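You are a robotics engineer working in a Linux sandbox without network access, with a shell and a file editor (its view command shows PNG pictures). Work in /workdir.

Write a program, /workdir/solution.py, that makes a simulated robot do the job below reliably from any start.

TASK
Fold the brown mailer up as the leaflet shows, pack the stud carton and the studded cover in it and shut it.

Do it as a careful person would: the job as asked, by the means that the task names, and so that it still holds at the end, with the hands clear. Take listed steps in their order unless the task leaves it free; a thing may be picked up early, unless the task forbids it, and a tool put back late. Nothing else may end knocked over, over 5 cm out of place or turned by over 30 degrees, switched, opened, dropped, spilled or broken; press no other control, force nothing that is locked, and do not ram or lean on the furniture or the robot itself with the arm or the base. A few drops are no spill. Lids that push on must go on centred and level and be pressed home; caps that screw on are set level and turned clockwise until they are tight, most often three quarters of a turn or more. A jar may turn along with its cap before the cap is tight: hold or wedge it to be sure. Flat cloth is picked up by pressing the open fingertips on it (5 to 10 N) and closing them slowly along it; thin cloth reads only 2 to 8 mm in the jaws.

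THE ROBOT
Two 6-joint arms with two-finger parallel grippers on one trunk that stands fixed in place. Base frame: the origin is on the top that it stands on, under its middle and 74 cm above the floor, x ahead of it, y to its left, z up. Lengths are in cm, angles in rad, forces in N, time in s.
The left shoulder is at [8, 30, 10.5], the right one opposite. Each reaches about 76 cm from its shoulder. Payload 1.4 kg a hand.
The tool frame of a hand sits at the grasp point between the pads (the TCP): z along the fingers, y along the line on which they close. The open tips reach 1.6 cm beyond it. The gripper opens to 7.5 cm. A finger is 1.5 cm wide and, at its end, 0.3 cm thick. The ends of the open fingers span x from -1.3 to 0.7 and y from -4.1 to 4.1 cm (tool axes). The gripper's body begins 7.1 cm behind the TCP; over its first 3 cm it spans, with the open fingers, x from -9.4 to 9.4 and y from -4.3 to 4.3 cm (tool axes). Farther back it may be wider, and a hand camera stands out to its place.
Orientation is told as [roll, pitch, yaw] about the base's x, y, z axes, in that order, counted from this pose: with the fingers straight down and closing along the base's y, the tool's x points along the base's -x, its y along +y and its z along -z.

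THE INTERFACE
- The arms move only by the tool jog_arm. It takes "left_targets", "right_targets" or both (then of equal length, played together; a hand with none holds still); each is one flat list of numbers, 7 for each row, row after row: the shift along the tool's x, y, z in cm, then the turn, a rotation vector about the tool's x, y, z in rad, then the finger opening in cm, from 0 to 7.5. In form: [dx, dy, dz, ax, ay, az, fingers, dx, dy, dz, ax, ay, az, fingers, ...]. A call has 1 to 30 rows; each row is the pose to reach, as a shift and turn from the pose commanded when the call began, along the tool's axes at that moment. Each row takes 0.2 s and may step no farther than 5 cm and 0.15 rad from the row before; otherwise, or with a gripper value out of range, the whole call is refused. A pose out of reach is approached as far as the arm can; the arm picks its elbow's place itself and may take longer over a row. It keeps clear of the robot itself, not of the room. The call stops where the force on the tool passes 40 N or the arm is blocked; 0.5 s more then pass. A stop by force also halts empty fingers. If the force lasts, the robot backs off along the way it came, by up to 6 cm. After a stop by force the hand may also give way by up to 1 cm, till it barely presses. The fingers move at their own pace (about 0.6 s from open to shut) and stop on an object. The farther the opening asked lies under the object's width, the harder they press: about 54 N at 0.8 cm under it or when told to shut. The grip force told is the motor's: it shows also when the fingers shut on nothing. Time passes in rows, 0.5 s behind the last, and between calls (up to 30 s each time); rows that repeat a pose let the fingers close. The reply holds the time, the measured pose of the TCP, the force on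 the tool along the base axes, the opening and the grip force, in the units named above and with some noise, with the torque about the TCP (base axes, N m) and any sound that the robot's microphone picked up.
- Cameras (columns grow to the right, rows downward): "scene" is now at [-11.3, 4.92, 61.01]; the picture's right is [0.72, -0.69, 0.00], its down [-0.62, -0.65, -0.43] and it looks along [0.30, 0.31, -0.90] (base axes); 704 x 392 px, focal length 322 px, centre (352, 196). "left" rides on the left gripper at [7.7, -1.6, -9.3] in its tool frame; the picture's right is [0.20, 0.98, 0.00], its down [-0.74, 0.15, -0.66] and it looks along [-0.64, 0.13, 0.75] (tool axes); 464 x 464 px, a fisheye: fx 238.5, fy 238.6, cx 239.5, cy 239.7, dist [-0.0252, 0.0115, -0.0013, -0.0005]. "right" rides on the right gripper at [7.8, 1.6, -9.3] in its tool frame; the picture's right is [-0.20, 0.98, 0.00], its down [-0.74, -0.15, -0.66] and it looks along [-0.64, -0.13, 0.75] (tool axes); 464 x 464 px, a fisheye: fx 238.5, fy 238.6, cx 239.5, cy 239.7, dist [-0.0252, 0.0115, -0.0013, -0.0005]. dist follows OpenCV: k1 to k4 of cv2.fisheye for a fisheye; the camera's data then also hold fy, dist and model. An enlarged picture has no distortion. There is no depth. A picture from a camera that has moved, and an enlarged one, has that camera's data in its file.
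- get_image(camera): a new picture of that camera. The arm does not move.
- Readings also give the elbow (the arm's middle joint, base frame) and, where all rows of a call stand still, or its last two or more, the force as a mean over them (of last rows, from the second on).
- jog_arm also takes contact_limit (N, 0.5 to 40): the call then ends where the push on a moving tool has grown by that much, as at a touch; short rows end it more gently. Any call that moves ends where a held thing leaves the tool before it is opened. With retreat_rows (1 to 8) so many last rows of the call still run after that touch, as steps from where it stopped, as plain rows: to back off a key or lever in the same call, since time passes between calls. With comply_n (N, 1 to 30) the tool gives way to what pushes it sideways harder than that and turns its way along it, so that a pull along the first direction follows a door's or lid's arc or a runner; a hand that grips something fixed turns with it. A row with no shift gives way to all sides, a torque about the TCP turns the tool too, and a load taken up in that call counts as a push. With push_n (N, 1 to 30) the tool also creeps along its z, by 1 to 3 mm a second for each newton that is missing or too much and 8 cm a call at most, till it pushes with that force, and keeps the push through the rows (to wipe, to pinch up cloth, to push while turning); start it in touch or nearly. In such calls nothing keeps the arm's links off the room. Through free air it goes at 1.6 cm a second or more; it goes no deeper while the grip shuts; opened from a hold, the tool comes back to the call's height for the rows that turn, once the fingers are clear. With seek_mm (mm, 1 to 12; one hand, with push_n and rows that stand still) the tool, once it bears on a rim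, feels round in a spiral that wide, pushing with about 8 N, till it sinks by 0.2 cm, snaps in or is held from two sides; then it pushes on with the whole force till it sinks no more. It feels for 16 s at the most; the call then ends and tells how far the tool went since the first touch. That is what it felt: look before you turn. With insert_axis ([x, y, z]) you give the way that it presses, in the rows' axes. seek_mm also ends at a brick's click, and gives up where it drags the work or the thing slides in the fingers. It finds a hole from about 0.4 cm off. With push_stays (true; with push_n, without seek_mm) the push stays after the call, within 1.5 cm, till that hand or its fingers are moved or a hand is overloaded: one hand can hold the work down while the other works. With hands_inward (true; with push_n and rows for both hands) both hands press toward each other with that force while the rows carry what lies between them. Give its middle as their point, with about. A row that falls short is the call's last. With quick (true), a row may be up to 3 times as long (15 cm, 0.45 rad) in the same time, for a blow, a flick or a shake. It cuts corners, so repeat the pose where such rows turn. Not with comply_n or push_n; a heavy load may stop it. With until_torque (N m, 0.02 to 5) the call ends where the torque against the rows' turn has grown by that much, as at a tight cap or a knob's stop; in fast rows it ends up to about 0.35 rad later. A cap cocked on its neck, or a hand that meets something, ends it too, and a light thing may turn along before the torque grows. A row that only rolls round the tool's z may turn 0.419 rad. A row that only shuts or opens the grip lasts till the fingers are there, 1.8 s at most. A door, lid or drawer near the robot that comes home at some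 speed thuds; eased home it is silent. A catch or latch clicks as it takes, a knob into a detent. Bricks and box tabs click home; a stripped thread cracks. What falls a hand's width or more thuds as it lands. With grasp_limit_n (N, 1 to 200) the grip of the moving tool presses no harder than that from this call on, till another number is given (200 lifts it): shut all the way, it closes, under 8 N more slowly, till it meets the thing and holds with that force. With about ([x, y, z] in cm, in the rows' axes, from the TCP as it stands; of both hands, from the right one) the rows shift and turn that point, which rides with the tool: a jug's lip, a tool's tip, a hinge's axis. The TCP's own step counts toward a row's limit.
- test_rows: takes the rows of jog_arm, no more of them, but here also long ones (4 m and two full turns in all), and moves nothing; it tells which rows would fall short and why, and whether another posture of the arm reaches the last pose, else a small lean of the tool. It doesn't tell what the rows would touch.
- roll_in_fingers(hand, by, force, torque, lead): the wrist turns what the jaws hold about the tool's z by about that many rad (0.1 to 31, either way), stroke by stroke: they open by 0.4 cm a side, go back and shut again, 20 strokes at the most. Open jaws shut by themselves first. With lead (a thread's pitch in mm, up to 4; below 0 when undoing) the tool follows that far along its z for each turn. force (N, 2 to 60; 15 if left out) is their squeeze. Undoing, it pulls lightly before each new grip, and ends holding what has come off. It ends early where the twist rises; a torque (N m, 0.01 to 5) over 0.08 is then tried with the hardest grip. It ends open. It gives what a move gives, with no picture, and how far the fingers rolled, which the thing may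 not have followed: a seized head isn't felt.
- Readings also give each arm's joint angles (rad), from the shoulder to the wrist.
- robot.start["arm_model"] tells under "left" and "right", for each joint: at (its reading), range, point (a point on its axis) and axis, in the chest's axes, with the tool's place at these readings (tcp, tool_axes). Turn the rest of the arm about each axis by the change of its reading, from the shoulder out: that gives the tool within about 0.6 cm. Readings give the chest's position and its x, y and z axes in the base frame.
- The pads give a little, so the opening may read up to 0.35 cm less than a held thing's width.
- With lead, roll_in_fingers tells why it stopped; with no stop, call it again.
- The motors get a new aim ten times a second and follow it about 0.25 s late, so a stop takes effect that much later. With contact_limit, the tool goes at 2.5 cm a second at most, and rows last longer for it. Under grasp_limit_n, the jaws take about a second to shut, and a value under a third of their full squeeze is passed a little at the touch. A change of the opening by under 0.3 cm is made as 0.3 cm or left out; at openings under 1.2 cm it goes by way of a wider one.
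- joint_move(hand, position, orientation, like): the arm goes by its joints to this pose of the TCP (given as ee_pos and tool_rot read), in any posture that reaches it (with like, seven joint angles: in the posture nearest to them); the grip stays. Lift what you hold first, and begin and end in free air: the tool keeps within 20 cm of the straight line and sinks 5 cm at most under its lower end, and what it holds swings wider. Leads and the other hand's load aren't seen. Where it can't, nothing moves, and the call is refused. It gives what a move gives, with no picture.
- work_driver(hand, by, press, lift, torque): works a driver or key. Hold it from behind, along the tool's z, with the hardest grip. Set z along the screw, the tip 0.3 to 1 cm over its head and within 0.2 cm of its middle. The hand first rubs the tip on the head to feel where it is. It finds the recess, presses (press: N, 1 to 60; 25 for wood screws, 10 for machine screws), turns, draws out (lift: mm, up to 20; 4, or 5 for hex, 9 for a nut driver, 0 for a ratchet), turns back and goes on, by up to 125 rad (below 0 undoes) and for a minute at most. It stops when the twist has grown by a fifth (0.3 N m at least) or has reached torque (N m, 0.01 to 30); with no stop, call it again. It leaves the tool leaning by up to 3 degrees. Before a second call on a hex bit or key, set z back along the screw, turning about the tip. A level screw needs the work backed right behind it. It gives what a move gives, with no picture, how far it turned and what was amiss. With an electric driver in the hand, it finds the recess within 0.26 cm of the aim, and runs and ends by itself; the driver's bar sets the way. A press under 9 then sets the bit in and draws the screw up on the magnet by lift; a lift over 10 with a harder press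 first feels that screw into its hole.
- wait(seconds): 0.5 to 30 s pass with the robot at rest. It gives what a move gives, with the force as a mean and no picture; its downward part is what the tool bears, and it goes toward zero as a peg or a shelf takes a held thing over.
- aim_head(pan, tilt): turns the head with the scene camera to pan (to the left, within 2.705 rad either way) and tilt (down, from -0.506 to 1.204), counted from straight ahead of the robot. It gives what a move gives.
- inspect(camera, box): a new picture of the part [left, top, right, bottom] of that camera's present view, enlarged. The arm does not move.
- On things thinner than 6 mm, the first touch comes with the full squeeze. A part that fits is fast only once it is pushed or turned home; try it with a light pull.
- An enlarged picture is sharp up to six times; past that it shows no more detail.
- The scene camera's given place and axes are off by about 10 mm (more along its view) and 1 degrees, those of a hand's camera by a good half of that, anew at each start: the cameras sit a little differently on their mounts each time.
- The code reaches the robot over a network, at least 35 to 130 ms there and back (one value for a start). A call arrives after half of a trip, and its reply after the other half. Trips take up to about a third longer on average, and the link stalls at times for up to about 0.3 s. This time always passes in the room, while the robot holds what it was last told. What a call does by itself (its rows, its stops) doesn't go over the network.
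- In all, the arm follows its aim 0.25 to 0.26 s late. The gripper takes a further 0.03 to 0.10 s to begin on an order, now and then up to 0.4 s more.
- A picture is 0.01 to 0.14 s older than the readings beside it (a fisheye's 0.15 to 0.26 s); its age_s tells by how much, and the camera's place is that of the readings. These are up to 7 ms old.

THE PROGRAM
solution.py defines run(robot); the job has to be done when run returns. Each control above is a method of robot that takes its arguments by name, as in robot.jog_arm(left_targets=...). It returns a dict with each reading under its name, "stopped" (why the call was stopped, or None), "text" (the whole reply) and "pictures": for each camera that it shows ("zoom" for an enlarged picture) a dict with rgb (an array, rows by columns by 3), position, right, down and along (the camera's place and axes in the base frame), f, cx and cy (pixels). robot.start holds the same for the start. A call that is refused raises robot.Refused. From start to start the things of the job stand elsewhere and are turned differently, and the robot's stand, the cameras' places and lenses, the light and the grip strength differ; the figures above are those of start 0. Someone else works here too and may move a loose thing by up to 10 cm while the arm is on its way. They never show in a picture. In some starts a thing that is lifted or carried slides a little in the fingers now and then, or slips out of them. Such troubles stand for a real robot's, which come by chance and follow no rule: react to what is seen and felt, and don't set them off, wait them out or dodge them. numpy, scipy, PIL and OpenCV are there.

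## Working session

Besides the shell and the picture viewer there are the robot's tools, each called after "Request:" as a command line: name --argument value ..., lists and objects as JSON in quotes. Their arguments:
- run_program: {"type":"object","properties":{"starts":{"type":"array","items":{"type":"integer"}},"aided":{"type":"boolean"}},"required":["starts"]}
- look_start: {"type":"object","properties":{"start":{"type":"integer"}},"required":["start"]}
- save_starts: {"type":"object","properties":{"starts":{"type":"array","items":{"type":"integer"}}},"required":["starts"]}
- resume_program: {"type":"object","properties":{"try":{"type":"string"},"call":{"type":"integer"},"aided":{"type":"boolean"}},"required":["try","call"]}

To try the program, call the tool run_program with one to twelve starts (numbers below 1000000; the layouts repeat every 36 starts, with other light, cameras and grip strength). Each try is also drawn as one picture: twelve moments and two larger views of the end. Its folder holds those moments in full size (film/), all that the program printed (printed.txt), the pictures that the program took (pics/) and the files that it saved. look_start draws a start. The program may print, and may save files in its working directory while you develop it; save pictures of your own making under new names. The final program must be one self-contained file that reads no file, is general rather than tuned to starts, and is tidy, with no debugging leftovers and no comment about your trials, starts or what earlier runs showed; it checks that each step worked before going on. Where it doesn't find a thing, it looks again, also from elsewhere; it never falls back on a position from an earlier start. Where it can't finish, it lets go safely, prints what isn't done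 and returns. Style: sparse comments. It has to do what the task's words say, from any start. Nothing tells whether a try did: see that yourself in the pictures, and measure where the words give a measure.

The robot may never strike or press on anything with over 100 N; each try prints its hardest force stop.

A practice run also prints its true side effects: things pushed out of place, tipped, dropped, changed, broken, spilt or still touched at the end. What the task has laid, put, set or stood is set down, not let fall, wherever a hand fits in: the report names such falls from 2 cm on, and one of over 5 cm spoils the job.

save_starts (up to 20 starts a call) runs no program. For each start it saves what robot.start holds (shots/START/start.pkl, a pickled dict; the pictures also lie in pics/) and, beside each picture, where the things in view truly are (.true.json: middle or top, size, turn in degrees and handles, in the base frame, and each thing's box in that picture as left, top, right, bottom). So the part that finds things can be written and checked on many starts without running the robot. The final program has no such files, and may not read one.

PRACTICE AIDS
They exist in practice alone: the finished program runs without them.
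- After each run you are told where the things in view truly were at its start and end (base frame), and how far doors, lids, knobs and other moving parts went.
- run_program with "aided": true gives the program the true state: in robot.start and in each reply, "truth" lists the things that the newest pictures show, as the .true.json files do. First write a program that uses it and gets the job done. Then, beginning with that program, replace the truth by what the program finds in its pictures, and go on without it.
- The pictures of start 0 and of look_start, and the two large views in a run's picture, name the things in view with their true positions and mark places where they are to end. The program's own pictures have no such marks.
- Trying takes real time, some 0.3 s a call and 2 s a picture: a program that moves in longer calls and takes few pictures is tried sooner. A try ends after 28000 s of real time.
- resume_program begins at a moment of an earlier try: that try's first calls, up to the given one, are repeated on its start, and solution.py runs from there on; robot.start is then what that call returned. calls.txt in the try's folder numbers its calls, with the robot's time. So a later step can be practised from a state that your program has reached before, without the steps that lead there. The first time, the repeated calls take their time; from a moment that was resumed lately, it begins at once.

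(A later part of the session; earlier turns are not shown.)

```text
truly, at the start (base frame, cm): brown mailer middle [18.9, -11.0, 0.2], turned -158.0 degrees; stud carton middle [27.0, 32.0, 1.0], turned -154.0 degrees; brown mailer inside top [19.0, -11.4, 0.3], turned -158.0 degrees; studded cover middle [15.5, 12.9, 0.9], turned 127.0 degrees; brown mailer left lid wing middle [36.8, -23.6, 0.2], turned to 0.0 degrees (shut 90.0, open 0.0); brown mailer tuck flap middle [28.9, -36.0, 0.2], turned to -0.0 degrees (shut 90.0, open 0.0); brown mailer lid middle [25.6, -28.0, 0.2], turned to -0.0 degrees (shut 90.0, open 0.0); brown mailer left back ear middle [34.6, -14.5, 0.2], turned to 0.0 degrees (shut 90.0, open 0.0); brown mailer back wall middle [22.3, -19.6, 0.2], turned to -0.0 degrees (shut 90.0, open 0.0); brown mailer left outer wall middle [31.8, -5.9, 0.2], turned to 0.0 degrees (shut 90.0, open 0.0); brown mailer right lid wing middle [14.6, -32.5, 0.2], turned to 0.0 degrees (shut 90.0, open 0.0); brown mailer left wall top middle [35.0, -4.6, 0.2], turned to 0.0 degrees (shut 90.0, open 0.0); brown mailer left inner wall middle [38.1, -3.4, 0.2], turned to 0.0 degrees (shut 90.0, open 0.0); brown mailer left front ear middle [27.8, 2.3, 0.2], turned to -0.0 degrees (shut 90.0, open 0.0); brown mailer right back ear middle [10.0, -24.3, 0.2], turned to 0.0 degrees (shut 90.0, open 0.0); brown mailer right outer wall middle [6.0, -16.1, 0.2], turned to 0.0 degrees (shut 90.0, open 0.0)
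truly, at the end (base frame, cm): studded cover middle [24.1, -0.5, 1.2], turned 19.0 degrees; brown mailer right wall top middle [27.8, -14.3, 6.3], turned to 80.0 degrees (shut 90.0, open 0.0); brown mailer right outer wall middle [27.9, -14.6, 3.2], turned to 89.6 degrees (shut 90.0, open 0.0); brown mailer right inner wall middle [27.7, -13.9, 3.4], turned to 99.2 degrees (shut 90.0, open 0.0); brown mailer left wall top middle [20.7, 5.6, 6.3], turned to 80.9 degrees (shut 90.0, open 0.0); brown mailer front wall middle [18.4, -6.4, 3.2], turned to 89.2 degrees (shut 90.0, open 0.0); brown mailer tuck flap middle [18.7, -6.3, 3.1], turned to 88.6 degrees (shut 90.0, open 0.0); brown mailer left outer wall middle [20.6, 5.9, 3.2], turned to 89.6 degrees (shut 90.0, open 0.0); brown mailer lid middle [24.3, -4.3, 6.0], turned to 91.0 degrees (shut 90.0, open 0.0); brown mailer left lid wing middle [21.0, 4.8, 3.8], turned to 90.1 degrees (shut 90.0, open 0.0)
truly, parts that move: brown mailer left lid wing turns from 90 (shut) to 0 (open) degrees: 0 at the start, 0 to 153.3 on the way, 90.1 at the end; brown mailer tuck flap turns from 90 (shut) to 0 (open) degrees: -0 at the start, -1.5 to 140.6 on the way, 88.6 at the end; brown mailer lid turns from 90 (shut) to 0 (open) degrees: -0 at the start, -5.5 to 91 on the way, 91 at the end; brown mailer left back ear turns from 90 (shut) to 0 (open) degrees: 0 at the start, -21.6 to 138.5 on the way, 89.6 at the end; brown mailer back wall turns from 90 (shut) to 0 (open) degrees: -0 at the start, -1.1 to 138.1 on the way, 91.2 at the end; brown mailer left outer wall turns from 90 (shut) to 0 (open) degrees: 0 at the start, -0.8 to 93.5 on the way, 89.6 at the end; brown mailer right lid wing turns from 90 (shut) to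 0 (open) degrees: 0 at the start, -19.4 to 155.1 on the way, 91 at the end; brown mailer left wall top turns from 90 (shut) to 0 (open) degrees: 0 at the start, 0 to 99.4 on the way, 80.9 at the end
The mailer is folded, packed and shut.

start 1020: the program ran to its end; ended at 1177 s after 564 calls; force stops 0; side effects: none; picture: runs/103_start1020/film.png
truly, at the start (base frame, cm): brown mailer middle [28.0, 10.0, 0.2], turned 94.0 degrees; stud carton middle [18.5, 71.1, 1.0], turned 103.0 degrees; brown mailer inside top [27.6, 10.0, 0.3], turned 94.0 degrees; studded cover middle [22.4, 43.1, 0.9], turned -146.0 degrees; brown mailer left inner wall middle [29.6, -10.5, 0.2], turned to 0.0 degrees (shut 90.0, open 0.0); brown mailer left wall top middle [29.3, -7.2, 0.2], turned to 0.0 degrees (shut 90.0, open 0.0); brown mailer left front ear middle [38.1, -2.5, 0.2], turned to -0.0 degrees (shut 90.0, open 0.0); brown mailer left outer wall middle [29.1, -3.8, 0.2], turned to 0.0 degrees (shut 90.0, open 0.0); brown mailer left back ear middle [20.0, -3.9, 0.2], turned to 0.0 degrees (shut 90.0, open 0.0); brown mailer right inner wall middle [26.4, 30.6, 0.2], turned to 0.0 degrees (shut 90.0, open 0.0); leaflet middle [-16.3, 29.6, 13.3], turned 93.0 degrees; brown mailer right wall top middle [26.7, 27.3, 0.2], turned to 0.0 degrees (shut 90.0, open 0.0); brown mailer right back ear middle [18.0, 22.5, 0.2], turned to 0.0 degrees (shut 90.0, open 0.0); brown mailer right lid wing middle [8.8, 20.6, 0.2], turned to 0.0 degrees (shut 90.0, open 0.0); brown mailer right outer wall middle [27.0, 23.9, 0.2], turned to 0.0 degrees (shut 90.0, open 0.0); brown mailer left lid wing middle [10.6, -3.3, 0.2], turned to 0.0 degrees (shut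 90.0, open 0.0)
truly, at the end (base frame, cm): brown mailer middle [24.0, -4.8, 0.2], turned -72.0 degrees; studded cover middle [23.7, -1.0, 1.2], turned -162.0 degrees; brown mailer right wall top middle [27.3, -14.8, 6.3], turned to 78.9 degrees (shut 90.0, open 0.0); brown mailer right outer wall middle [27.4, -15.1, 3.2], turned to 89.7 degrees (shut 90.0, open 0.0); brown mailer right inner wall middle [27.2, -14.4, 3.4], turned to 100.3 degrees (shut 90.0, open 0.0); brown mailer left wall top middle [20.7, 5.2, 6.3], turned to 80.1 degrees (shut 90.0, open 0.0); brown mailer front wall middle [18.1, -6.7, 3.2], turned to 89.1 degrees (shut 90.0, open 0.0); brown mailer left outer wall middle [20.6, 5.5, 3.2], turned to 89.6 degrees (shut 90.0, open 0.0); brown mailer lid middle [24.0, -4.8, 6.0], turned to 91.0 degrees (shut 90.0, open 0.0); brown mailer left inner wall middle [20.8, 4.8, 3.4], turned to 99.1 degrees (shut 90.0, open 0.0); brown mailer left lid wing middle [20.9, 4.4, 3.8], turned to 91.0 degrees (shut 90.0, open 0.0); leaflet middle [-16.3, 29.6, 13.3], turned 93.0 degrees
truly, parts that move: brown mailer left inner wall turns from 90 (shut) to 0 (open) degrees: 0 at the start, 0 to 110.7 on the way, 99.1 at the end; brown mailer left wall top turns from 90 (shut) to 0 (open) degrees: 0 at the start, -0.1 to 99.6 on the way, 80.1 at the end; brown mailer left front ear turns from 90 (shut) to 0 (open) degrees: -0 at the start, -13 to 150.7 on the way, 89.5 at the end; brown mailer left outer wall turns from 90 (shut) to 0 (open) degrees: 0 at the start, -0.4 to 93.8 on the way, 89.6 at the end; brown mailer left back ear turns from 90 (shut) to 0 (open) degrees: 0 at the start, -20.8 to 141.4 on the way, 89.6 at the end; brown mailer right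 inner wall turns from 90 (shut) to 0 (open) degrees: 0 at the start, 0 to 107.6 on the way, 100.3 at the end; brown mailer right wall top turns from 90 (shut) to 0 (open) degrees: 0 at the start, 0 to 99.3 on the way, 78.9 at the end; brown mailer right back ear turns from 90 (shut) to 0 (open) degrees: 0 at the start, -1.1 to 138.6 on the way, 89.6 at the end
The mailer is folded, packed and shut.

start 1023: the program ran to its end; ended at 1209 s after 589 calls; force stops 0; side effects: none; picture: runs/103_start1023/film.png
truly, at the start (base frame, cm): brown mailer middle [29.7, -29.5, 0.2], turned 101.0 degrees; stud carton middle [19.0, 23.3, 1.0], turned -130.0 degrees; brown mailer inside top [29.3, -29.6, 0.3], turned 101.0 degrees; studded cover middle [35.0, 12.8, 0.9], turned -165.0 degrees; brown mailer front wall middle [38.7, -27.8, 0.2], turned to 0.0 degrees (shut 90.0, open 0.0); brown mailer left front ear middle [41.1, -40.8, 0.2], turned to -0.0 degrees (shut 90.0, open 0.0); brown mailer right front ear middle [36.1, -14.8, 0.2], turned to -0.0 degrees (shut 90.0, open 0.0); brown mailer left outer wall middle [32.3, -43.2, 0.2], turned to 0.0 degrees (shut 90.0, open 0.0); brown mailer left wall top middle [32.9, -46.5, 0.2], turned to 0.0 degrees (shut 90.0, open 0.0); brown mailer right outer wall middle [27.1, -15.9, 0.2], turned to 0.0 degrees (shut 90.0, open 0.0); brown mailer back wall middle [20.6, -31.3, 0.2], turned to -0.0 degrees (shut 90.0, open 0.0); brown mailer left inner wall middle [33.6, -49.8, 0.2], turned to 0.0 degrees (shut 90.0, open 0.0); brown mailer right wall top middle [26.5, -12.6, 0.2], turned to 0.0 degrees (shut 90.0, open 0.0); brown mailer left back ear middle [23.3, -44.2, 0.2], turned to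 0.0 degrees (shut 90.0, open 0.0); brown mailer right back ear middle [18.3, -18.2, 0.2], turned to 0.0 degrees (shut 90.0, open 0.0); brown mailer right inner wall middle [25.9, -9.3, 0.2], turned to 0.0 degrees (shut 90.0, open 0.0)
truly, at the end (base frame, cm): brown mailer middle [24.1, -4.7, 0.2], turned -71.0 degrees; studded cover middle [23.6, -0.7, 1.2], turned -161.0 degrees; brown mailer right wall top middle [27.4, -14.6, 6.3], turned to 78.6 degrees (shut 90.0, open 0.0); brown mailer right outer wall middle [27.5, -14.9, 3.2], turned to 89.7 degrees (shut 90.0, open 0.0); brown mailer right inner wall middle [27.3, -14.3, 3.4], turned to 100.6 degrees (shut 90.0, open 0.0); brown mailer left wall top middle [20.7, 5.3, 6.3], turned to 79.7 degrees (shut 90.0, open 0.0); brown mailer front wall middle [18.2, -6.6, 3.2], turned to 89.1 degrees (shut 90.0, open 0.0); brown mailer left outer wall middle [20.6, 5.6, 3.2], turned to 89.6 degrees (shut 90.0, open 0.0); brown mailer lid middle [24.1, -4.6, 6.0], turned to 90.8 degrees (shut 90.0, open 0.0); felt dauber middle [21.0, 87.0, 3.2], turned 90.0 degrees; brown mailer left lid wing middle [20.9, 4.5, 3.8], turned to 90.2 degrees (shut 90.0, open 0.0); felt dauber middle [13.0, 87.0, 3.2], turned 90.0 degrees
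truly, parts that move: brown mailer front wall turns from 90 (shut) to 0 (open) degrees: 0 at the start, 0 to 140.9 on the way, 89.1 at the end; brown mailer left front ear turns from 90 (shut) to 0 (open) degrees: -0 at the start, -9.9 to 144.4 on the way, 89.5 at the end; brown mailer right front ear turns from 90 (shut) to 0 (open) degrees: -0 at the start, -9.9 to 143.8 on the way, 89.6 at the end; brown mailer left outer wall turns from 90 (shut) to 0 (open) degrees: 0 at the start, -0.4 to 93.8 on the way, 89.6 at the end; brown mailer left wall top turns from 90 (shut) to 0 (open) degrees: 0 at the start, 0 to 99.6 on the way, 79.7 at the end; brown mailer right outer wall turns from 90 (shut) to 0 (open) degrees: 0 at the start, -0.1 to 94 on the way, 89.7 at the end; brown mailer back wall turns from 90 (shut) to 0 (open) degrees: -0 at the start, -1.7 to 138.5 on the way, 91.2 at the end; brown mailer left inner wall turns from 90 (shut) to 0 (open) degrees: 0 at the start, 0 to 106.8 on the way, 99.5 at the end
The mailer is folded, packed and shut.

start 1026: the program ran to its end; ended at 1180 s after 568 calls; force stops 0; side effects: none; picture: runs/103_start1026/film.png
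truly, at the start (base frame, cm): brown mailer middle [26.7, -18.7, 0.2], turned 60.0 degrees; stud carton middle [36.2, 31.5, 1.0], turned -72.0 degrees; brown mailer inside top [26.3, -18.5, 0.3], turned 60.0 degrees; studded cover middle [22.2, 20.9, 0.9], turned -74.0 degrees; brown mailer front wall middle [34.6, -23.3, 0.2], turned to 0.0 degrees (shut 90.0, open 0.0); brown mailer left front ear middle [27.8, -34.7, 0.2], turned to -0.0 degrees (shut 90.0, open 0.0); brown mailer right front ear middle [41.2, -11.8, 0.2], turned to -0.0 degrees (shut 90.0, open 0.0); brown mailer left outer wall middle [19.7, -30.7, 0.2], turned to 0.0 degrees (shut 90.0, open 0.0); brown mailer left wall top middle [18.0, -33.7, 0.2], turned to 0.0 degrees (shut 90.0, open 0.0); brown mailer right outer wall middle [33.6, -6.7, 0.2], turned to 0.0 degrees (shut 90.0, open 0.0); brown mailer left inner wall middle [16.3, -36.5, 0.2], turned to 0.0 degrees (shut 90.0, open 0.0); brown mailer back wall middle [18.7, -14.1, 0.2], turned to -0.0 degrees (shut 90.0, open 0.0); brown mailer right wall top middle [35.4, -3.8, 0.2], turned to 0.0 degrees (shut 90.0, open 0.0); brown mailer left back ear middle [12.2, -25.6, 0.2], turned to 0.0 degrees (shut 90.0, open 0.0); brown mailer right inner wall middle [37.0, -0.9, 0.2], turned to 0.0 degrees (shut 90.0, open 0.0); brown mailer right back ear middle [25.5, -2.7, 0.2], turned to 0.0 degrees (shut 90.0, open 0.0)
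truly, at the end (base frame, cm): studded cover middle [23.7, -0.9, 1.2], turned 17.0 degrees; brown mailer right wall top middle [27.2, -14.7, 6.3], turned to 82.9 degrees (shut 90.0, open 0.0); brown mailer right outer wall middle [27.3, -15.0, 3.2], turned to 89.6 degrees (shut 90.0, open 0.0); brown mailer right inner wall middle [27.1, -14.3, 3.3], turned to 96.3 degrees (shut 90.0, open 0.0); brown mailer left wall top middle [20.8, 5.4, 6.3], turned to 80.2 degrees (shut 90.0, open 0.0); brown mailer front wall middle [18.1, -6.5, 3.2], turned to 89.2 degrees (shut 90.0, open 0.0); brown mailer left outer wall middle [20.7, 5.7, 3.2], turned to 89.6 degrees (shut 90.0, open 0.0); brown mailer lid middle [24.0, -4.6, 6.0], turned to 90.9 degrees (shut 90.0, open 0.0); brown mailer left inner wall middle [20.9, 5.0, 3.4], turned to 99.1 degrees (shut 90.0, open 0.0); felt dauber middle [21.0, 87.0, 3.2], turned 90.0 degrees; brown mailer left lid wing middle [21.0, 4.6, 3.8], turned to 89.7 degrees (shut 90.0, open 0.0); felt dauber middle [13.0, 87.0, 3.2], turned 90.0 degrees
truly, parts that move: brown mailer front wall turns from 90 (shut) to 0 (open) degrees: 0 at the start, 0 to 142.2 on the way, 89.2 at the end; brown mailer left front ear turns from 90 (shut) to 0 (open) degrees: -0 at the start, -12.5 to 143.3 on the way, 89.5 at the end; brown mailer right front ear turns from 90 (shut) to 0 (open) degrees: -0 at the start, -12.5 to 146.3 on the way, 89.5 at the end; brown mailer left outer wall turns from 90 (shut) to 0 (open) degrees: 0 at the start, -0.4 to 94.1 on the way, 89.6 at the end; brown mailer left wall top turns from 90 (shut) to 0 (open) degrees: 0 at the start, 0 to 99.5 on the way, 80.2 at the end; brown mailer right outer wall turns from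 90 (shut) to 0 (open) degrees: 0 at the start, -0.1 to 93.7 on the way, 89.6 at the end; brown mailer left inner wall turns from 90 (shut) to 0 (open) degrees: 0 at the start, 0 to 102.3 on the way, 99.1 at the end; brown mailer back wall turns from 90 (shut) to 0 (open) degrees: -0 at the start, -1.1 to 138.1 on the way, 91.2 at the end
The mailer is folded, packed and shut.

start 1029: the program ran to its end; ended at 1132 s after 548 calls; force stops 0; side effects: none; picture: runs/103_start1029/film.png
truly, at the start (base frame, cm): brown mailer middle [28.5, 20.9, 0.2], turned 64.0 degrees; stud carton middle [6.1, 66.2, 1.0], turned 6.0 degrees; brown mailer inside top [28.1, 21.1, 0.3], turned 64.0 degrees; studded cover middle [30.5, 54.9, 0.9], turned 9.0 degrees; brown mailer right lid wing middle [17.3, 39.8, 0.2], turned to 0.0 degrees (shut 90.0, open 0.0); brown mailer right back ear middle [26.2, 36.8, 0.2], turned to 0.0 degrees (shut 90.0, open 0.0); brown mailer tuck flap middle [4.3, 32.8, 0.2], turned to -0.0 degrees (shut 90.0, open 0.0); brown mailer lid middle [12.1, 29.0, 0.2], turned to -0.0 degrees (shut 90.0, open 0.0); brown mailer right inner wall middle [37.6, 39.4, 0.2], turned to 0.0 degrees (shut 90.0, open 0.0); brown mailer right wall top middle [36.1, 36.4, 0.2], turned to 0.0 degrees (shut 90.0, open 0.0); brown mailer right outer wall middle [34.6, 33.4, 0.2], turned to 0.0 degrees (shut 90.0, open 0.0); brown mailer back wall middle [20.2, 25.0, 0.2], turned to -0.0 degrees (shut 90.0, open 0.0); brown mailer left front ear middle [30.8, 5.0, 0.2], turned to -0.0 degrees (shut 90.0, open 0.0); brown mailer right front ear middle [42.4, 28.8, 0.2], turned to -0.0 degrees (shut 90.0, open 0.0); brown mailer left lid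 wing middle [6.7, 18.3, 0.2], turned to 0.0 degrees (shut 90.0, open 0.0); brown mailer left inner wall middle [19.4, 2.4, 0.2], turned to 0.0 degrees (shut 90.0, open 0.0)
truly, at the end (base frame, cm): brown mailer middle [24.6, -4.4, 0.2], turned -71.0 degrees; studded cover middle [24.0, -0.5, 1.2], turned 20.0 degrees; brown mailer right wall top middle [28.1, -14.3, 6.3], turned to 80.7 degrees (shut 90.0, open 0.0); brown mailer right outer wall middle [28.2, -14.6, 3.2], turned to 89.6 degrees (shut 90.0, open 0.0); brown mailer right inner wall middle [27.9, -13.9, 3.4], turned to 98.5 degrees (shut 90.0, open 0.0); brown mailer front wall middle [18.8, -6.4, 3.2], turned to 89.1 degrees (shut 90.0, open 0.0); brown mailer left wall top middle [21.2, 5.6, 6.3], turned to 81.1 degrees (shut 90.0, open 0.0); brown mailer lid middle [24.7, -4.4, 6.0], turned to 91.0 degrees (shut 90.0, open 0.0); brown mailer left outer wall middle [21.1, 5.9, 3.2], turned to 89.6 degrees (shut 90.0, open 0.0); brown mailer left lid wing middle [21.5, 4.8, 3.8], turned to 89.4 degrees (shut 90.0, open 0.0); brown mailer back wall middle [30.4, -2.4, 3.2], turned to 91.2 degrees (shut 90.0, open 0.0)
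truly, parts that move: brown mailer right lid wing turns from 90 (shut) to 0 (open) degrees: 0 at the start, -17.6 to 155.6 on the way, 91.7 at the end; brown mailer right back ear turns from 90 (shut) to 0 (open) degrees: 0 at the start, -1.1 to 141.1 on the way, 89.6 at the end; brown mailer tuck flap turns from 90 (shut) to 0 (open) degrees: -0 at the start, -1.6 to 139.6 on the way, 88.6 at the end; brown mailer lid turns from 90 (shut) to 0 (open) degrees: -0 at the start, -5.5 to 91 on the way, 91 at the end; brown mailer right inner wall turns from 90 (shut) to 0 (open) degrees: 0 at the start, 0 to 110.1 on the way, 98.5 at the end; brown mailer right wall top turns from 90 (shut) to 0 (open) degrees: 0 at the start, 0 to 99.1 on the way, 80.7 at the end; brown mailer right outer wall turns from 90 (shut) to 0 (open) degrees: 0 at the start, -0.1 to 93.5 on the way, 89.6 at the end; brown mailer back wall turns from 90 (shut) to 0 (open) degrees: -0 at the start, -1.1 to 138.5 on the way, 91.2 at the end
The mailer is folded, packed and shut.

start 1032: the program ran to its end; ended at 240 s after 105 calls; force stops 0; side effects: none; picture: runs/103_start1032/film.png
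truly, at the start (base frame, cm): brown mailer middle [23.2, -36.6, 0.2], turned 115.0 degrees; stud carton middle [23.4, 6.0, 1.0], turned -138.0 degrees; brown mailer inside top [22.8, -36.8, 0.3], turned 115.0 degrees; studded cover middle [-0.2, -17.8, 0.9], turned 25.0 degrees; brown mailer front wall middle [31.5, -32.8, 0.2], turned to 0.0 degrees (shut 90.0, open 0.0); brown mailer left front ear middle [37.0, -44.8, 0.2], turned to -0.0 degrees (shut 90.0, open 0.0); brown mailer right front ear middle [25.8, -20.8, 0.2], turned to -0.0 degrees (shut 90.0, open 0.0); brown mailer left outer wall middle [29.1, -49.2, 0.2], turned to 0.0 degrees (shut 90.0, open 0.0); brown mailer right outer wall middle [17.3, -24.0, 0.2], turned to 0.0 degrees (shut 90.0, open 0.0); brown mailer left wall top middle [30.5, -52.3, 0.2], turned to 0.0 degrees (shut 90.0, open 0.0); brown mailer right wall top middle [15.9, -21.0, 0.2], turned to 0.0 degrees (shut 90.0, open 0.0); brown mailer left inner wall middle [31.9, -55.3, 0.2], turned to 0.0 degrees (shut 90.0, open 0.0); brown mailer back wall middle [14.8, -40.5, 0.2], turned to -0.0 degrees (shut 90.0, open 0.0); brown mailer right inner wall middle [14.5, -18.0, 0.2], turned to 0.0 degrees (shut 90.0, open 0.0); brown mailer left back ear middle [20.6, -52.5, 0.2], turned to 0.0 degrees (shut 90.0, open 0.0); brown mailer right back ear middle [9.4, -28.5, 0.2], turned to 0.0 degrees (shut 90.0, open 0.0)
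truly, at the end (base frame, cm): brown mailer middle [23.2, -36.6, 0.2], turned 115.0 degrees; stud carton middle [30.4, 31.9, 1.0], turned -120.0 degrees; brown mailer inside top [22.8, -36.8, 0.3], turned 115.0 degrees; studded cover middle [0.8, -24.9, 0.9], turned 22.0 degrees; brown mailer left outer wall middle [29.1, -49.2, 0.2], turned to 0.0 degrees (shut 90.0, open 0.0); brown mailer left wall top middle [30.5, -52.3, 0.2], turned to 0.0 degrees (shut 90.0, open 0.0); brown mailer left back ear middle [20.6, -52.5, 0.2], turned to 0.0 degrees (shut 90.0, open 0.0); brown mailer left inner wall middle [31.9, -55.3, 0.2], turned to 0.0 degrees (shut 90.0, open 0.0); brown mailer left front ear middle [37.0, -44.8, 0.2], turned to -0.0 degrees (shut 90.0, open 0.0); brown mailer back wall middle [14.8, -40.5, 0.2], turned to -0.0 degrees (shut 90.0, open 0.0); brown mailer front wall middle [31.5, -32.8, 0.2], turned to 0.0 degrees (shut 90.0, open 0.0); brown mailer left lid wing middle [11.6, -55.2, 0.2], turned to 0.0 degrees (shut 90.0, open 0.0); brown mailer lid middle [6.7, -44.4, 0.2], turned to -0.0 degrees (shut 90.0, open 0.0); brown mailer right outer wall middle [17.3, -24.0, 0.2], turned to 0.0 degrees (shut 90.0, open 0.0); brown mailer right back ear middle [9.4, -28.5, 0.2], turned to 0.0 degrees (shut 90.0, open 0.0); brown mailer right front ear middle [25.8, -20.8, 0.2], turned to -0.0 degrees (shut 90.0, open 0.0)
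truly, parts that move: brown mailer front wall turns from 90 (shut) to 0 (open) degrees: 0 at the start, 0 to 0 on the way, 0 at the end; brown mailer left front ear turns from 90 (shut) to 0 (open) degrees: -0 at the start, -0 to -0 on the way, -0 at the end; brown mailer right front ear turns from 90 (shut) to 0 (open) degrees: -0 at the start, -0 to -0 on the way, -0 at the end; brown mailer left outer wall turns from 90 (shut) to 0 (open) degrees: 0 at the start, 0 to 0 on the way, 0 at the end; brown mailer right outer wall turns from 90 (shut) to 0 (open) degrees: 0 at the start, 0 to 0 on the way, 0 at the end; brown mailer left wall top turns from 90 (shut) to 0 (open) degrees: 0 at the start, 0 to 0 on the way, 0 at the end; brown mailer right wall top turns from 90 (shut) to 0 (open) degrees: 0 at the start, 0 to 0 on the way, 0 at the end; brown mailer left inner wall turns from 90 (shut) to 0 (open) degrees: 0 at the start, 0 to 0 on the way, 0 at the end
Not done: moving the cover aside and all that follows (row 1 steps farther than a row can; nothing moved).

start 1035: the program ran to its end; ended at 1227 s after 596 calls; force stops 0; side effects: none; picture: runs/103_start1035/film.png
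truly, at the start (base frame, cm): brown mailer middle [24.6, -15.9, 0.2], turned 67.0 degrees; stud carton middle [33.8, 16.1, 1.0], turned 52.0 degrees; brown mailer inside top [24.2, -15.7, 0.3], turned 67.0 degrees; studded cover middle [10.6, 14.2, 0.9], turned -47.0 degrees; brown mailer front wall middle [33.0, -19.5, 0.2], turned to 0.0 degrees (shut 90.0, open 0.0); brown mailer left front ear middle [27.7, -31.6, 0.2], turned to -0.0 degrees (shut 90.0, open 0.0); brown mailer left outer wall middle [19.1, -28.7, 0.2], turned to 0.0 degrees (shut 90.0, open 0.0); brown mailer left wall top middle [17.8, -31.8, 0.2], turned to 0.0 degrees (shut 90.0, open 0.0); brown mailer right front ear middle [38.1, -7.3, 0.2], turned to -0.0 degrees (shut 90.0, open 0.0); brown mailer left inner wall middle [16.5, -34.8, 0.2], turned to 0.0 degrees (shut 90.0, open 0.0); brown mailer right inner wall middle [32.7, 3.1, 0.2], turned to 0.0 degrees (shut 90.0, open 0.0); brown mailer right outer wall middle [30.1, -3.1, 0.2], turned to 0.0 degrees (shut 90.0, open 0.0); brown mailer left back ear middle [11.1, -24.5, 0.2], turned to 0.0 degrees (shut 90.0, open 0.0); brown mailer back wall middle [16.1, -12.3, 0.2], turned to -0.0 degrees (shut 90.0, open 0.0); brown mailer right wall top middle [31.4, 0.0, 0.2], turned to 0.0 degrees (shut 90.0, open 0.0); brown mailer right back ear middle [21.5, -0.1, 0.2], turned to 0.0 degrees (shut 90.0, open 0.0)
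truly, at the end (base frame, cm): brown mailer middle [24.7, -4.1, 0.2], turned -71.0 degrees; studded cover middle [24.1, -0.1, 1.2], turned 19.0 degrees; brown mailer right wall top middle [28.0, -14.1, 6.3], turned to 79.4 degrees (shut 90.0, open 0.0); brown mailer right outer wall middle [28.1, -14.4, 3.2], turned to 89.6 degrees (shut 90.0, open 0.0); brown mailer right inner wall middle [27.9, -13.7, 3.4], turned to 99.8 degrees (shut 90.0, open 0.0); brown mailer left wall top middle [21.3, 5.9, 6.3], turned to 80.4 degrees (shut 90.0, open 0.0); brown mailer left outer wall middle [21.2, 6.2, 3.2], turned to 89.6 degrees (shut 90.0, open 0.0); brown mailer front wall middle [18.8, -6.1, 3.2], turned to 89.1 degrees (shut 90.0, open 0.0); brown mailer left inner wall middle [21.4, 5.5, 3.4], turned to 98.9 degrees (shut 90.0, open 0.0); brown mailer lid middle [24.7, -4.1, 6.0], turned to 90.9 degrees (shut 90.0, open 0.0); brown mailer left lid wing middle [21.6, 5.0, 3.8], turned to 90.7 degrees (shut 90.0, open 0.0)
truly, parts that move: brown mailer front wall turns from 90 (shut) to 0 (open) degrees: 0 at the start, -0.4 to 140.8 on the way, 89.1 at the end; brown mailer left front ear turns from 90 (shut) to 0 (open) degrees: -0 at the start, -9.6 to 146.2 on the way, 89.5 at the end; brown mailer left outer wall turns from 90 (shut) to 0 (open) degrees: 0 at the start, -0.5 to 93.6 on the way, 89.6 at the end; brown mailer left wall top turns from 90 (shut) to 0 (open) degrees: 0 at the start, -0.1 to 99.6 on the way, 80.4 at the end; brown mailer right front ear turns from 90 (shut) to 0 (open) degrees: -0 at the start, -9.6 to 142.1 on the way, 89.5 at the end; brown mailer left inner wall turns from 90 (shut) to 0 (open) degrees: 0 at the start, 0 to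 108.7 on the way, 98.9 at the end; brown mailer right inner wall turns from 90 (shut) to 0 (open) degrees: 0 at the start, 0 to 111.1 on the way, 99.8 at the end; brown mailer right outer wall turns from 90 (shut) to 0 (open) degrees: 0 at the start, -0.1 to 93.7 on the way, 89.6 at the end
The mailer is folded, packed and shut.

start 1038: the program ran to its end; ended at 1182 s after 574 calls; force stops 0; side effects: none; picture: runs/103_start1038/film.png
truly, at the start (base frame, cm): brown mailer middle [23.7, 21.5, 0.2], turned 72.0 degrees; stud carton middle [11.2, 59.9, 1.0], turned 43.0 degrees; brown mailer inside top [23.3, 21.6, 0.3], turned 72.0 degrees; studded cover middle [34.8, 64.5, 0.9], turned -11.0 degrees; brown mailer right front ear middle [36.4, 31.3, 0.2], turned to -0.0 degrees (shut 90.0, open 0.0); brown mailer right outer wall middle [28.0, 34.7, 0.2], turned to 0.0 degrees (shut 90.0, open 0.0); brown mailer front wall middle [32.4, 18.6, 0.2], turned to 0.0 degrees (shut 90.0, open 0.0); brown mailer right wall top middle [29.0, 37.9, 0.2], turned to 0.0 degrees (shut 90.0, open 0.0); brown mailer right inner wall middle [30.1, 41.1, 0.2], turned to 0.0 degrees (shut 90.0, open 0.0); brown mailer right back ear middle [19.2, 36.9, 0.2], turned to 0.0 degrees (shut 90.0, open 0.0); brown mailer back wall middle [14.9, 24.3, 0.2], turned to -0.0 degrees (shut 90.0, open 0.0); brown mailer left front ear middle [28.3, 6.1, 0.2], turned to -0.0 degrees (shut 90.0, open 0.0); brown mailer left outer wall middle [19.4, 8.3, 0.2], turned to 0.0 degrees (shut 90.0, open 0.0); brown mailer right lid wing middle [9.9, 38.5, 0.2], turned to 0.0 degrees (shut 90.0, open 0.0); brown mailer left wall top middle [18.4, 5.0, 0.2], turned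 to 0.0 degrees (shut 90.0, open 0.0); brown mailer lid middle [6.4, 27.1, 0.2], turned to -0.0 degrees (shut 90.0, open 0.0)
truly, at the end (base frame, cm): brown mailer middle [24.4, -4.4, 0.2], turned -71.0 degrees; studded cover middle [23.7, -0.4, 1.2], turned 19.0 degrees; brown mailer right wall top middle [27.8, -14.3, 6.3], turned to 78.7 degrees (shut 90.0, open 0.0); brown mailer right outer wall middle [27.9, -14.6, 3.2], turned to 89.7 degrees (shut 90.0, open 0.0); brown mailer right inner wall middle [27.7, -14.0, 3.4], turned to 100.5 degrees (shut 90.0, open 0.0); brown mailer left wall top middle [20.9, 5.6, 6.3], turned to 80.6 degrees (shut 90.0, open 0.0); brown mailer front wall middle [18.5, -6.4, 3.2], turned to 89.2 degrees (shut 90.0, open 0.0); brown mailer left outer wall middle [20.8, 5.9, 3.2], turned to 89.6 degrees (shut 90.0, open 0.0); brown mailer lid middle [24.4, -4.4, 6.0], turned to 91.0 degrees (shut 90.0, open 0.0); brown mailer left inner wall middle [21.0, 5.2, 3.4], turned to 98.7 degrees (shut 90.0, open 0.0); brown mailer left lid wing middle [21.2, 4.8, 3.8], turned to 90.1 degrees (shut 90.0, open 0.0)
truly, parts that move: brown mailer right front ear turns from 90 (shut) to 0 (open) degrees: -0 at the start, -7.1 to 147.3 on the way, 89.6 at the end; brown mailer right outer wall turns from 90 (shut) to 0 (open) degrees: 0 at the start, -0.2 to 93.8 on the way, 89.7 at the end; brown mailer front wall turns from 90 (shut) to 0 (open) degrees: 0 at the start, 0 to 139.6 on the way, 89.2 at the end; brown mailer right wall top turns from 90 (shut) to 0 (open) degrees: 0 at the start, 0 to 98.1 on the way, 78.7 at the end; brown mailer right inner wall turns from 90 (shut) to 0 (open) degrees: 0 at the start, 0 to 110.4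 on the way, 100.5 at the end; brown mailer right back ear turns from 90 (shut) to 0 (open) degrees: 0 at the start, -1.1 to 144.7 on the way, 89.6 at the end; brown mailer back wall turns from 90 (shut) to 0 (open) degrees: -0 at the start, -1.4 to 137.4 on the way, 91.2 at the end; brown mailer left front ear turns from 90 (shut) to 0 (open) degrees: -0 at the start, -7.1 to 141.2 on the way, 89.5 at the end
The mailer is folded, packed and shut.

start 1041: the program ran to its end; ended at 1204 s after 592 calls; force stops 0; side effects: none; picture: runs/103_start1041/film.png
truly, at the start (base frame, cm): brown mailer middle [26.5, -24.0, 0.2], turned 65.0 degrees; stud carton middle [11.7, -1.1, 1.2], turned -62.0 degrees; brown mailer inside top [26.2, -23.8, 0.3], turned 65.0 degrees; studded cover middle [19.1, 12.8, 0.9], turned 156.0 degrees; brown mailer front wall middle [34.8, -27.9, 0.2], turned to 0.0 degrees (shut 90.0, open 0.0); brown mailer right front ear middle [40.4, -15.9, 0.2], turned to -0.0 degrees (shut 90.0, open 0.0); brown mailer left front ear middle [29.1, -39.8, 0.2], turned to -0.0 degrees (shut 90.0, open 0.0); brown mailer right outer wall middle [32.5, -11.4, 0.2], turned to 0.0 degrees (shut 90.0, open 0.0); brown mailer left outer wall middle [20.6, -36.5, 0.2], turned to -0.0 degrees (shut 90.0, open 0.0); brown mailer right wall top middle [33.9, -8.3, 0.2], turned to 0.0 degrees (shut 90.0, open 0.0); brown mailer left wall top middle [19.1, -39.6, 0.2], turned to -0.0 degrees (shut 90.0, open 0.0); brown mailer back wall middle [18.2, -20.0, 0.2], turned to -0.0 degrees (shut 90.0, open 0.0); brown mailer right inner wall middle [35.3, -5.3, 0.2], turned to 0.0 degrees (shut 90.0, open 0.0); brown mailer left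 inner wall middle [17.7, -42.6, 0.2], turned to 0.0 degrees (shut 90.0, open 0.0); brown mailer right back ear middle [24.0, -8.1, 0.2], turned to 0.0 degrees (shut 90.0, open 0.0); brown mailer left back ear middle [12.7, -32.0, 0.2], turned to 0.0 degrees (shut 90.0, open 0.0)
truly, at the end (base frame, cm): brown mailer middle [24.3, -4.5, 0.2], turned -71.0 degrees; studded cover middle [23.5, -0.7, 1.2], turned -161.0 degrees; brown mailer right wall top middle [27.7, -14.4, 6.3], turned to 79.2 degrees (shut 90.0, open 0.0); brown mailer right outer wall middle [27.8, -14.7, 3.2], turned to 89.6 degrees (shut 90.0, open 0.0); brown mailer right inner wall middle [27.5, -14.1, 3.4], turned to 100.0 degrees (shut 90.0, open 0.0); felt dauber middle [21.0, 82.0, 3.2], turned 90.0 degrees; felt dauber middle [13.0, 82.0, 3.2], turned 90.0 degrees; brown mailer front wall middle [18.4, -6.5, 3.2], turned to 89.2 degrees (shut 90.0, open 0.0); brown mailer left wall top middle [20.9, 5.5, 6.3], turned to 80.4 degrees (shut 90.0, open 0.0); brown mailer left outer wall middle [20.8, 5.8, 3.2], turned to 89.6 degrees (shut 90.0, open 0.0); brown mailer lid middle [24.3, -4.5, 6.0], turned to 91.0 degrees (shut 90.0, open 0.0); brown mailer left inner wall middle [21.0, 5.1, 3.4], turned to 98.8 degrees (shut 90.0, open 0.0); brown mailer left lid wing middle [21.2, 4.8, 3.8], turned to 89.0 degrees (shut 90.0, open 0.0); leaflet middle [-15.5, -29.3, 13.3], turned 86.0 degrees
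truly, parts that move: brown mailer front wall turns from 90 (shut) to 0 (open) degrees: 0 at the start, 0 to 139.1 on the way, 89.2 at the end; brown mailer right front ear turns from 90 (shut) to 0 (open) degrees: -0 at the start, -6.7 to 148.3 on the way, 89.5 at the end; brown mailer left front ear turns from 90 (shut) to 0 (open) degrees: -0 at the start, -6.7 to 141.2 on the way, 89.5 at the end; brown mailer right outer wall turns from 90 (shut) to 0 (open) degrees: 0 at the start, -0.2 to 93.9 on the way, 89.6 at the end; brown mailer left outer wall turns from 90 (shut) to 0 (open) degrees: -0 at the start, -0.7 to 93.6 on the way, 89.6 at the end; brown mailer right wall top turns from 90 (shut) to 0 (open) degrees: 0 at the start, 0 to 97.5 on the way, 79.2 at the end; brown mailer left wall top turns from 90 (shut) to 0 (open) degrees: -0 at the start, -0 to 99.5 on the way, 80.4 at the end; brown mailer back wall turns from 90 (shut) to 0 (open) degrees: -0 at the start, -0.7 to 138.1 on the way, 91.2 at the end
The mailer is folded, packed and shut.
```

View /workdir/runs/103_start1032/film.png

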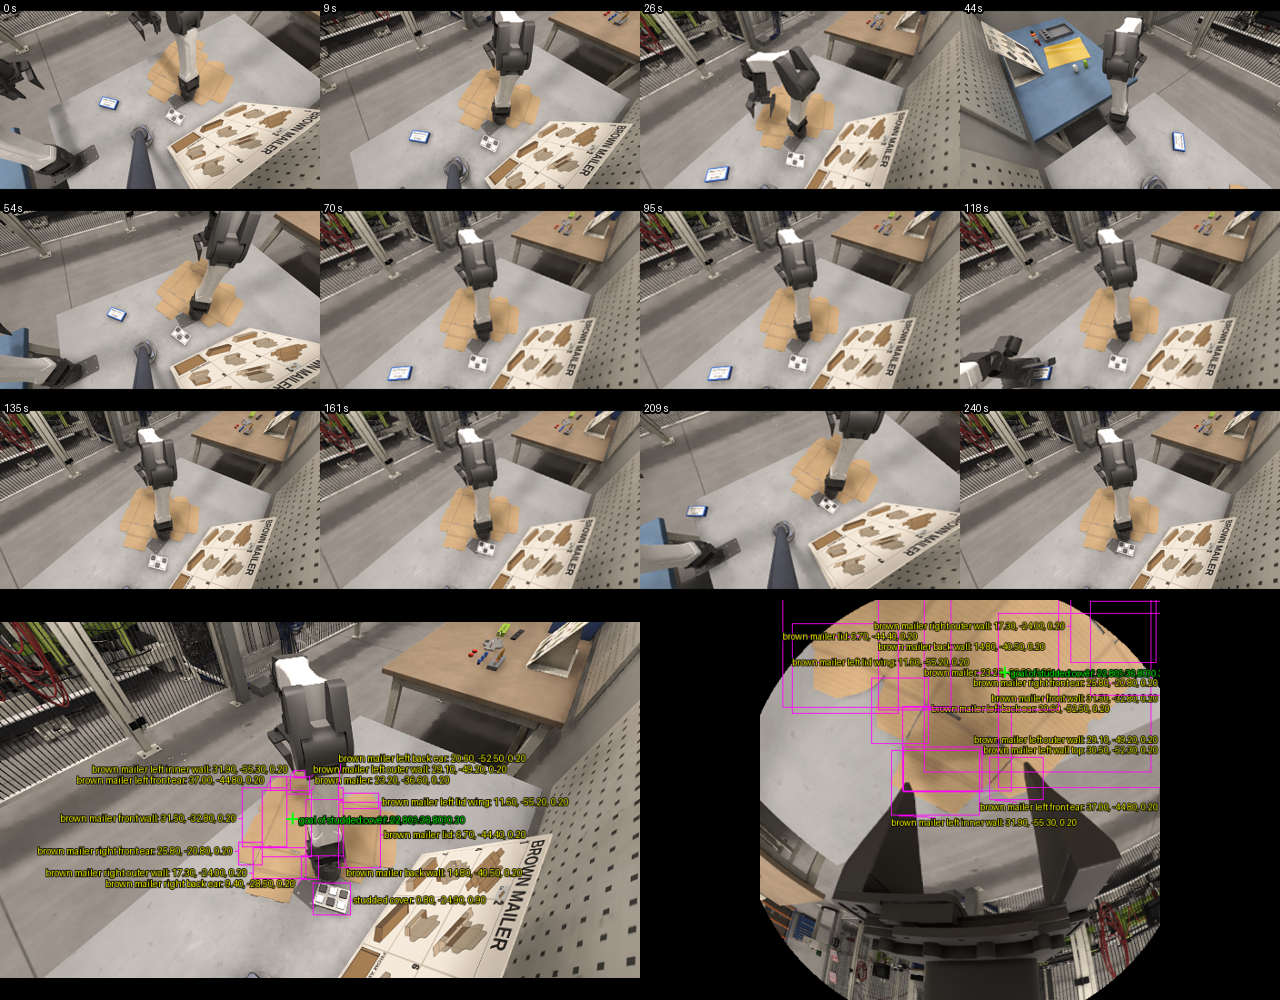

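View /workdir/runs/103_start1041/film.png

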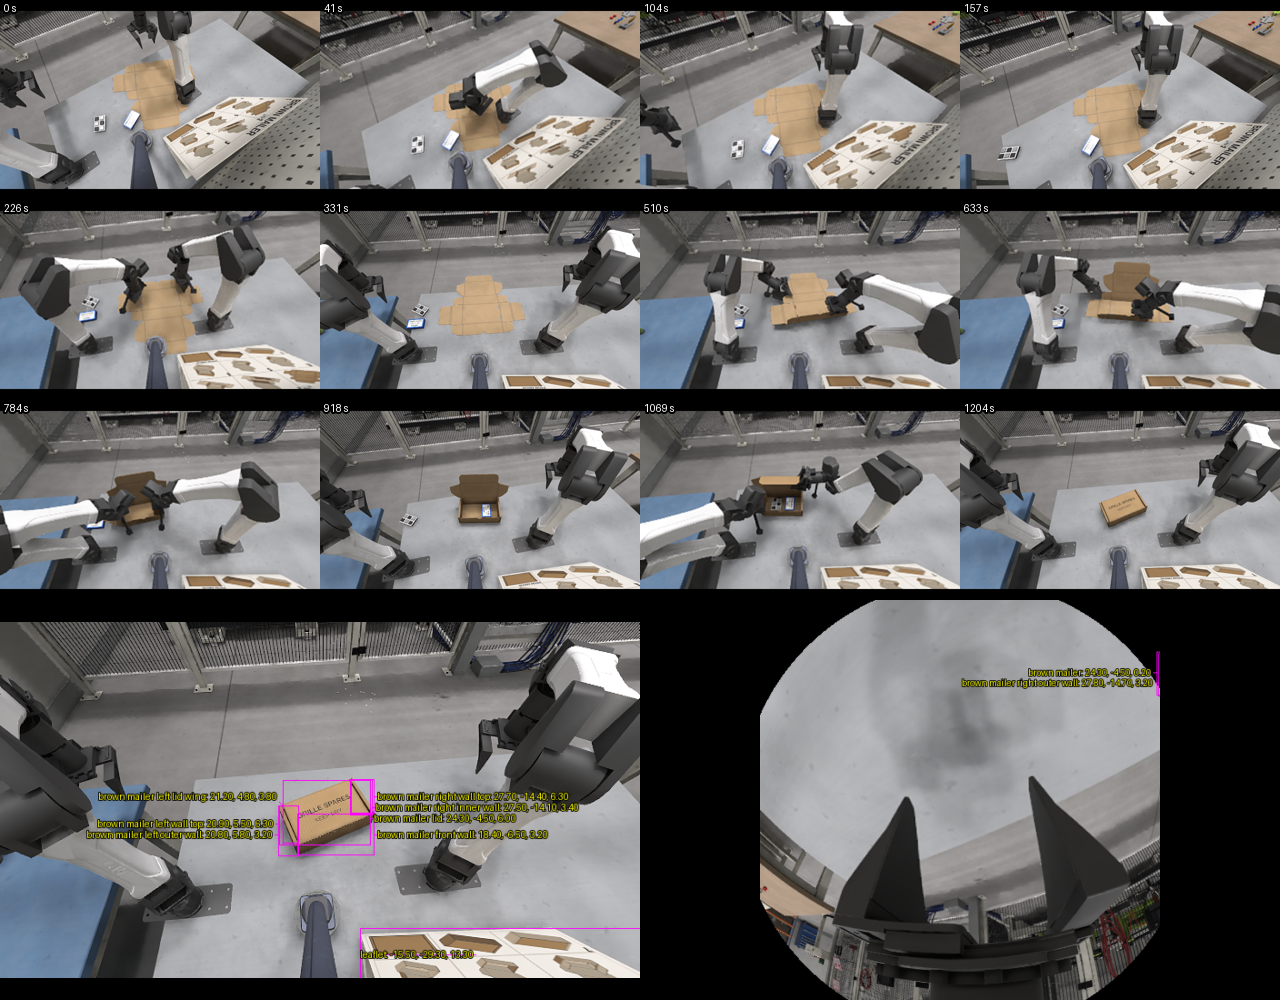

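```bash
cd /workdir && ls runs/103_start1032 && tail -n 32 runs/103_start1032/calls.txt | cut -c1-260
```

```text
calls.txt
film
film.png
pics
printed.txt
solution.py
73 122.2 s jog_arm
74 123.6 s jog_arm
75 125.5 s jog_arm
76 127.1 s jog_arm
77 129.4 s jog_arm
78 131.6 s aim_head
79 131.7 s get_image
80 132.2 s inspect
81 134.5 s aim_head
82 134.6 s get_image
83 134.8 s inspect
84 144.2 s jog_arm
85 145.1 s jog_arm
86 147.5 s jog_arm
87 149.1 s jog_arm
88 150.8 s jog_arm
89 152.4 s jog_arm
90 154.1 s jog_arm
91 155.5 s jog_arm
92 161.2 s jog_arm
93 162.6 s aim_head
94 162.7 s get_image
95 165.2 s inspect
96 196.3 s jog_arm
97 197.7 s jog_arm
98 200.6 s jog_arm
99 202.2 s jog_arm
100 209.1 s jog_arm
101 211.5 s jog_arm
102 212.9 s aim_head
103 213.0 s get_image
104 213.1 s inspect
```

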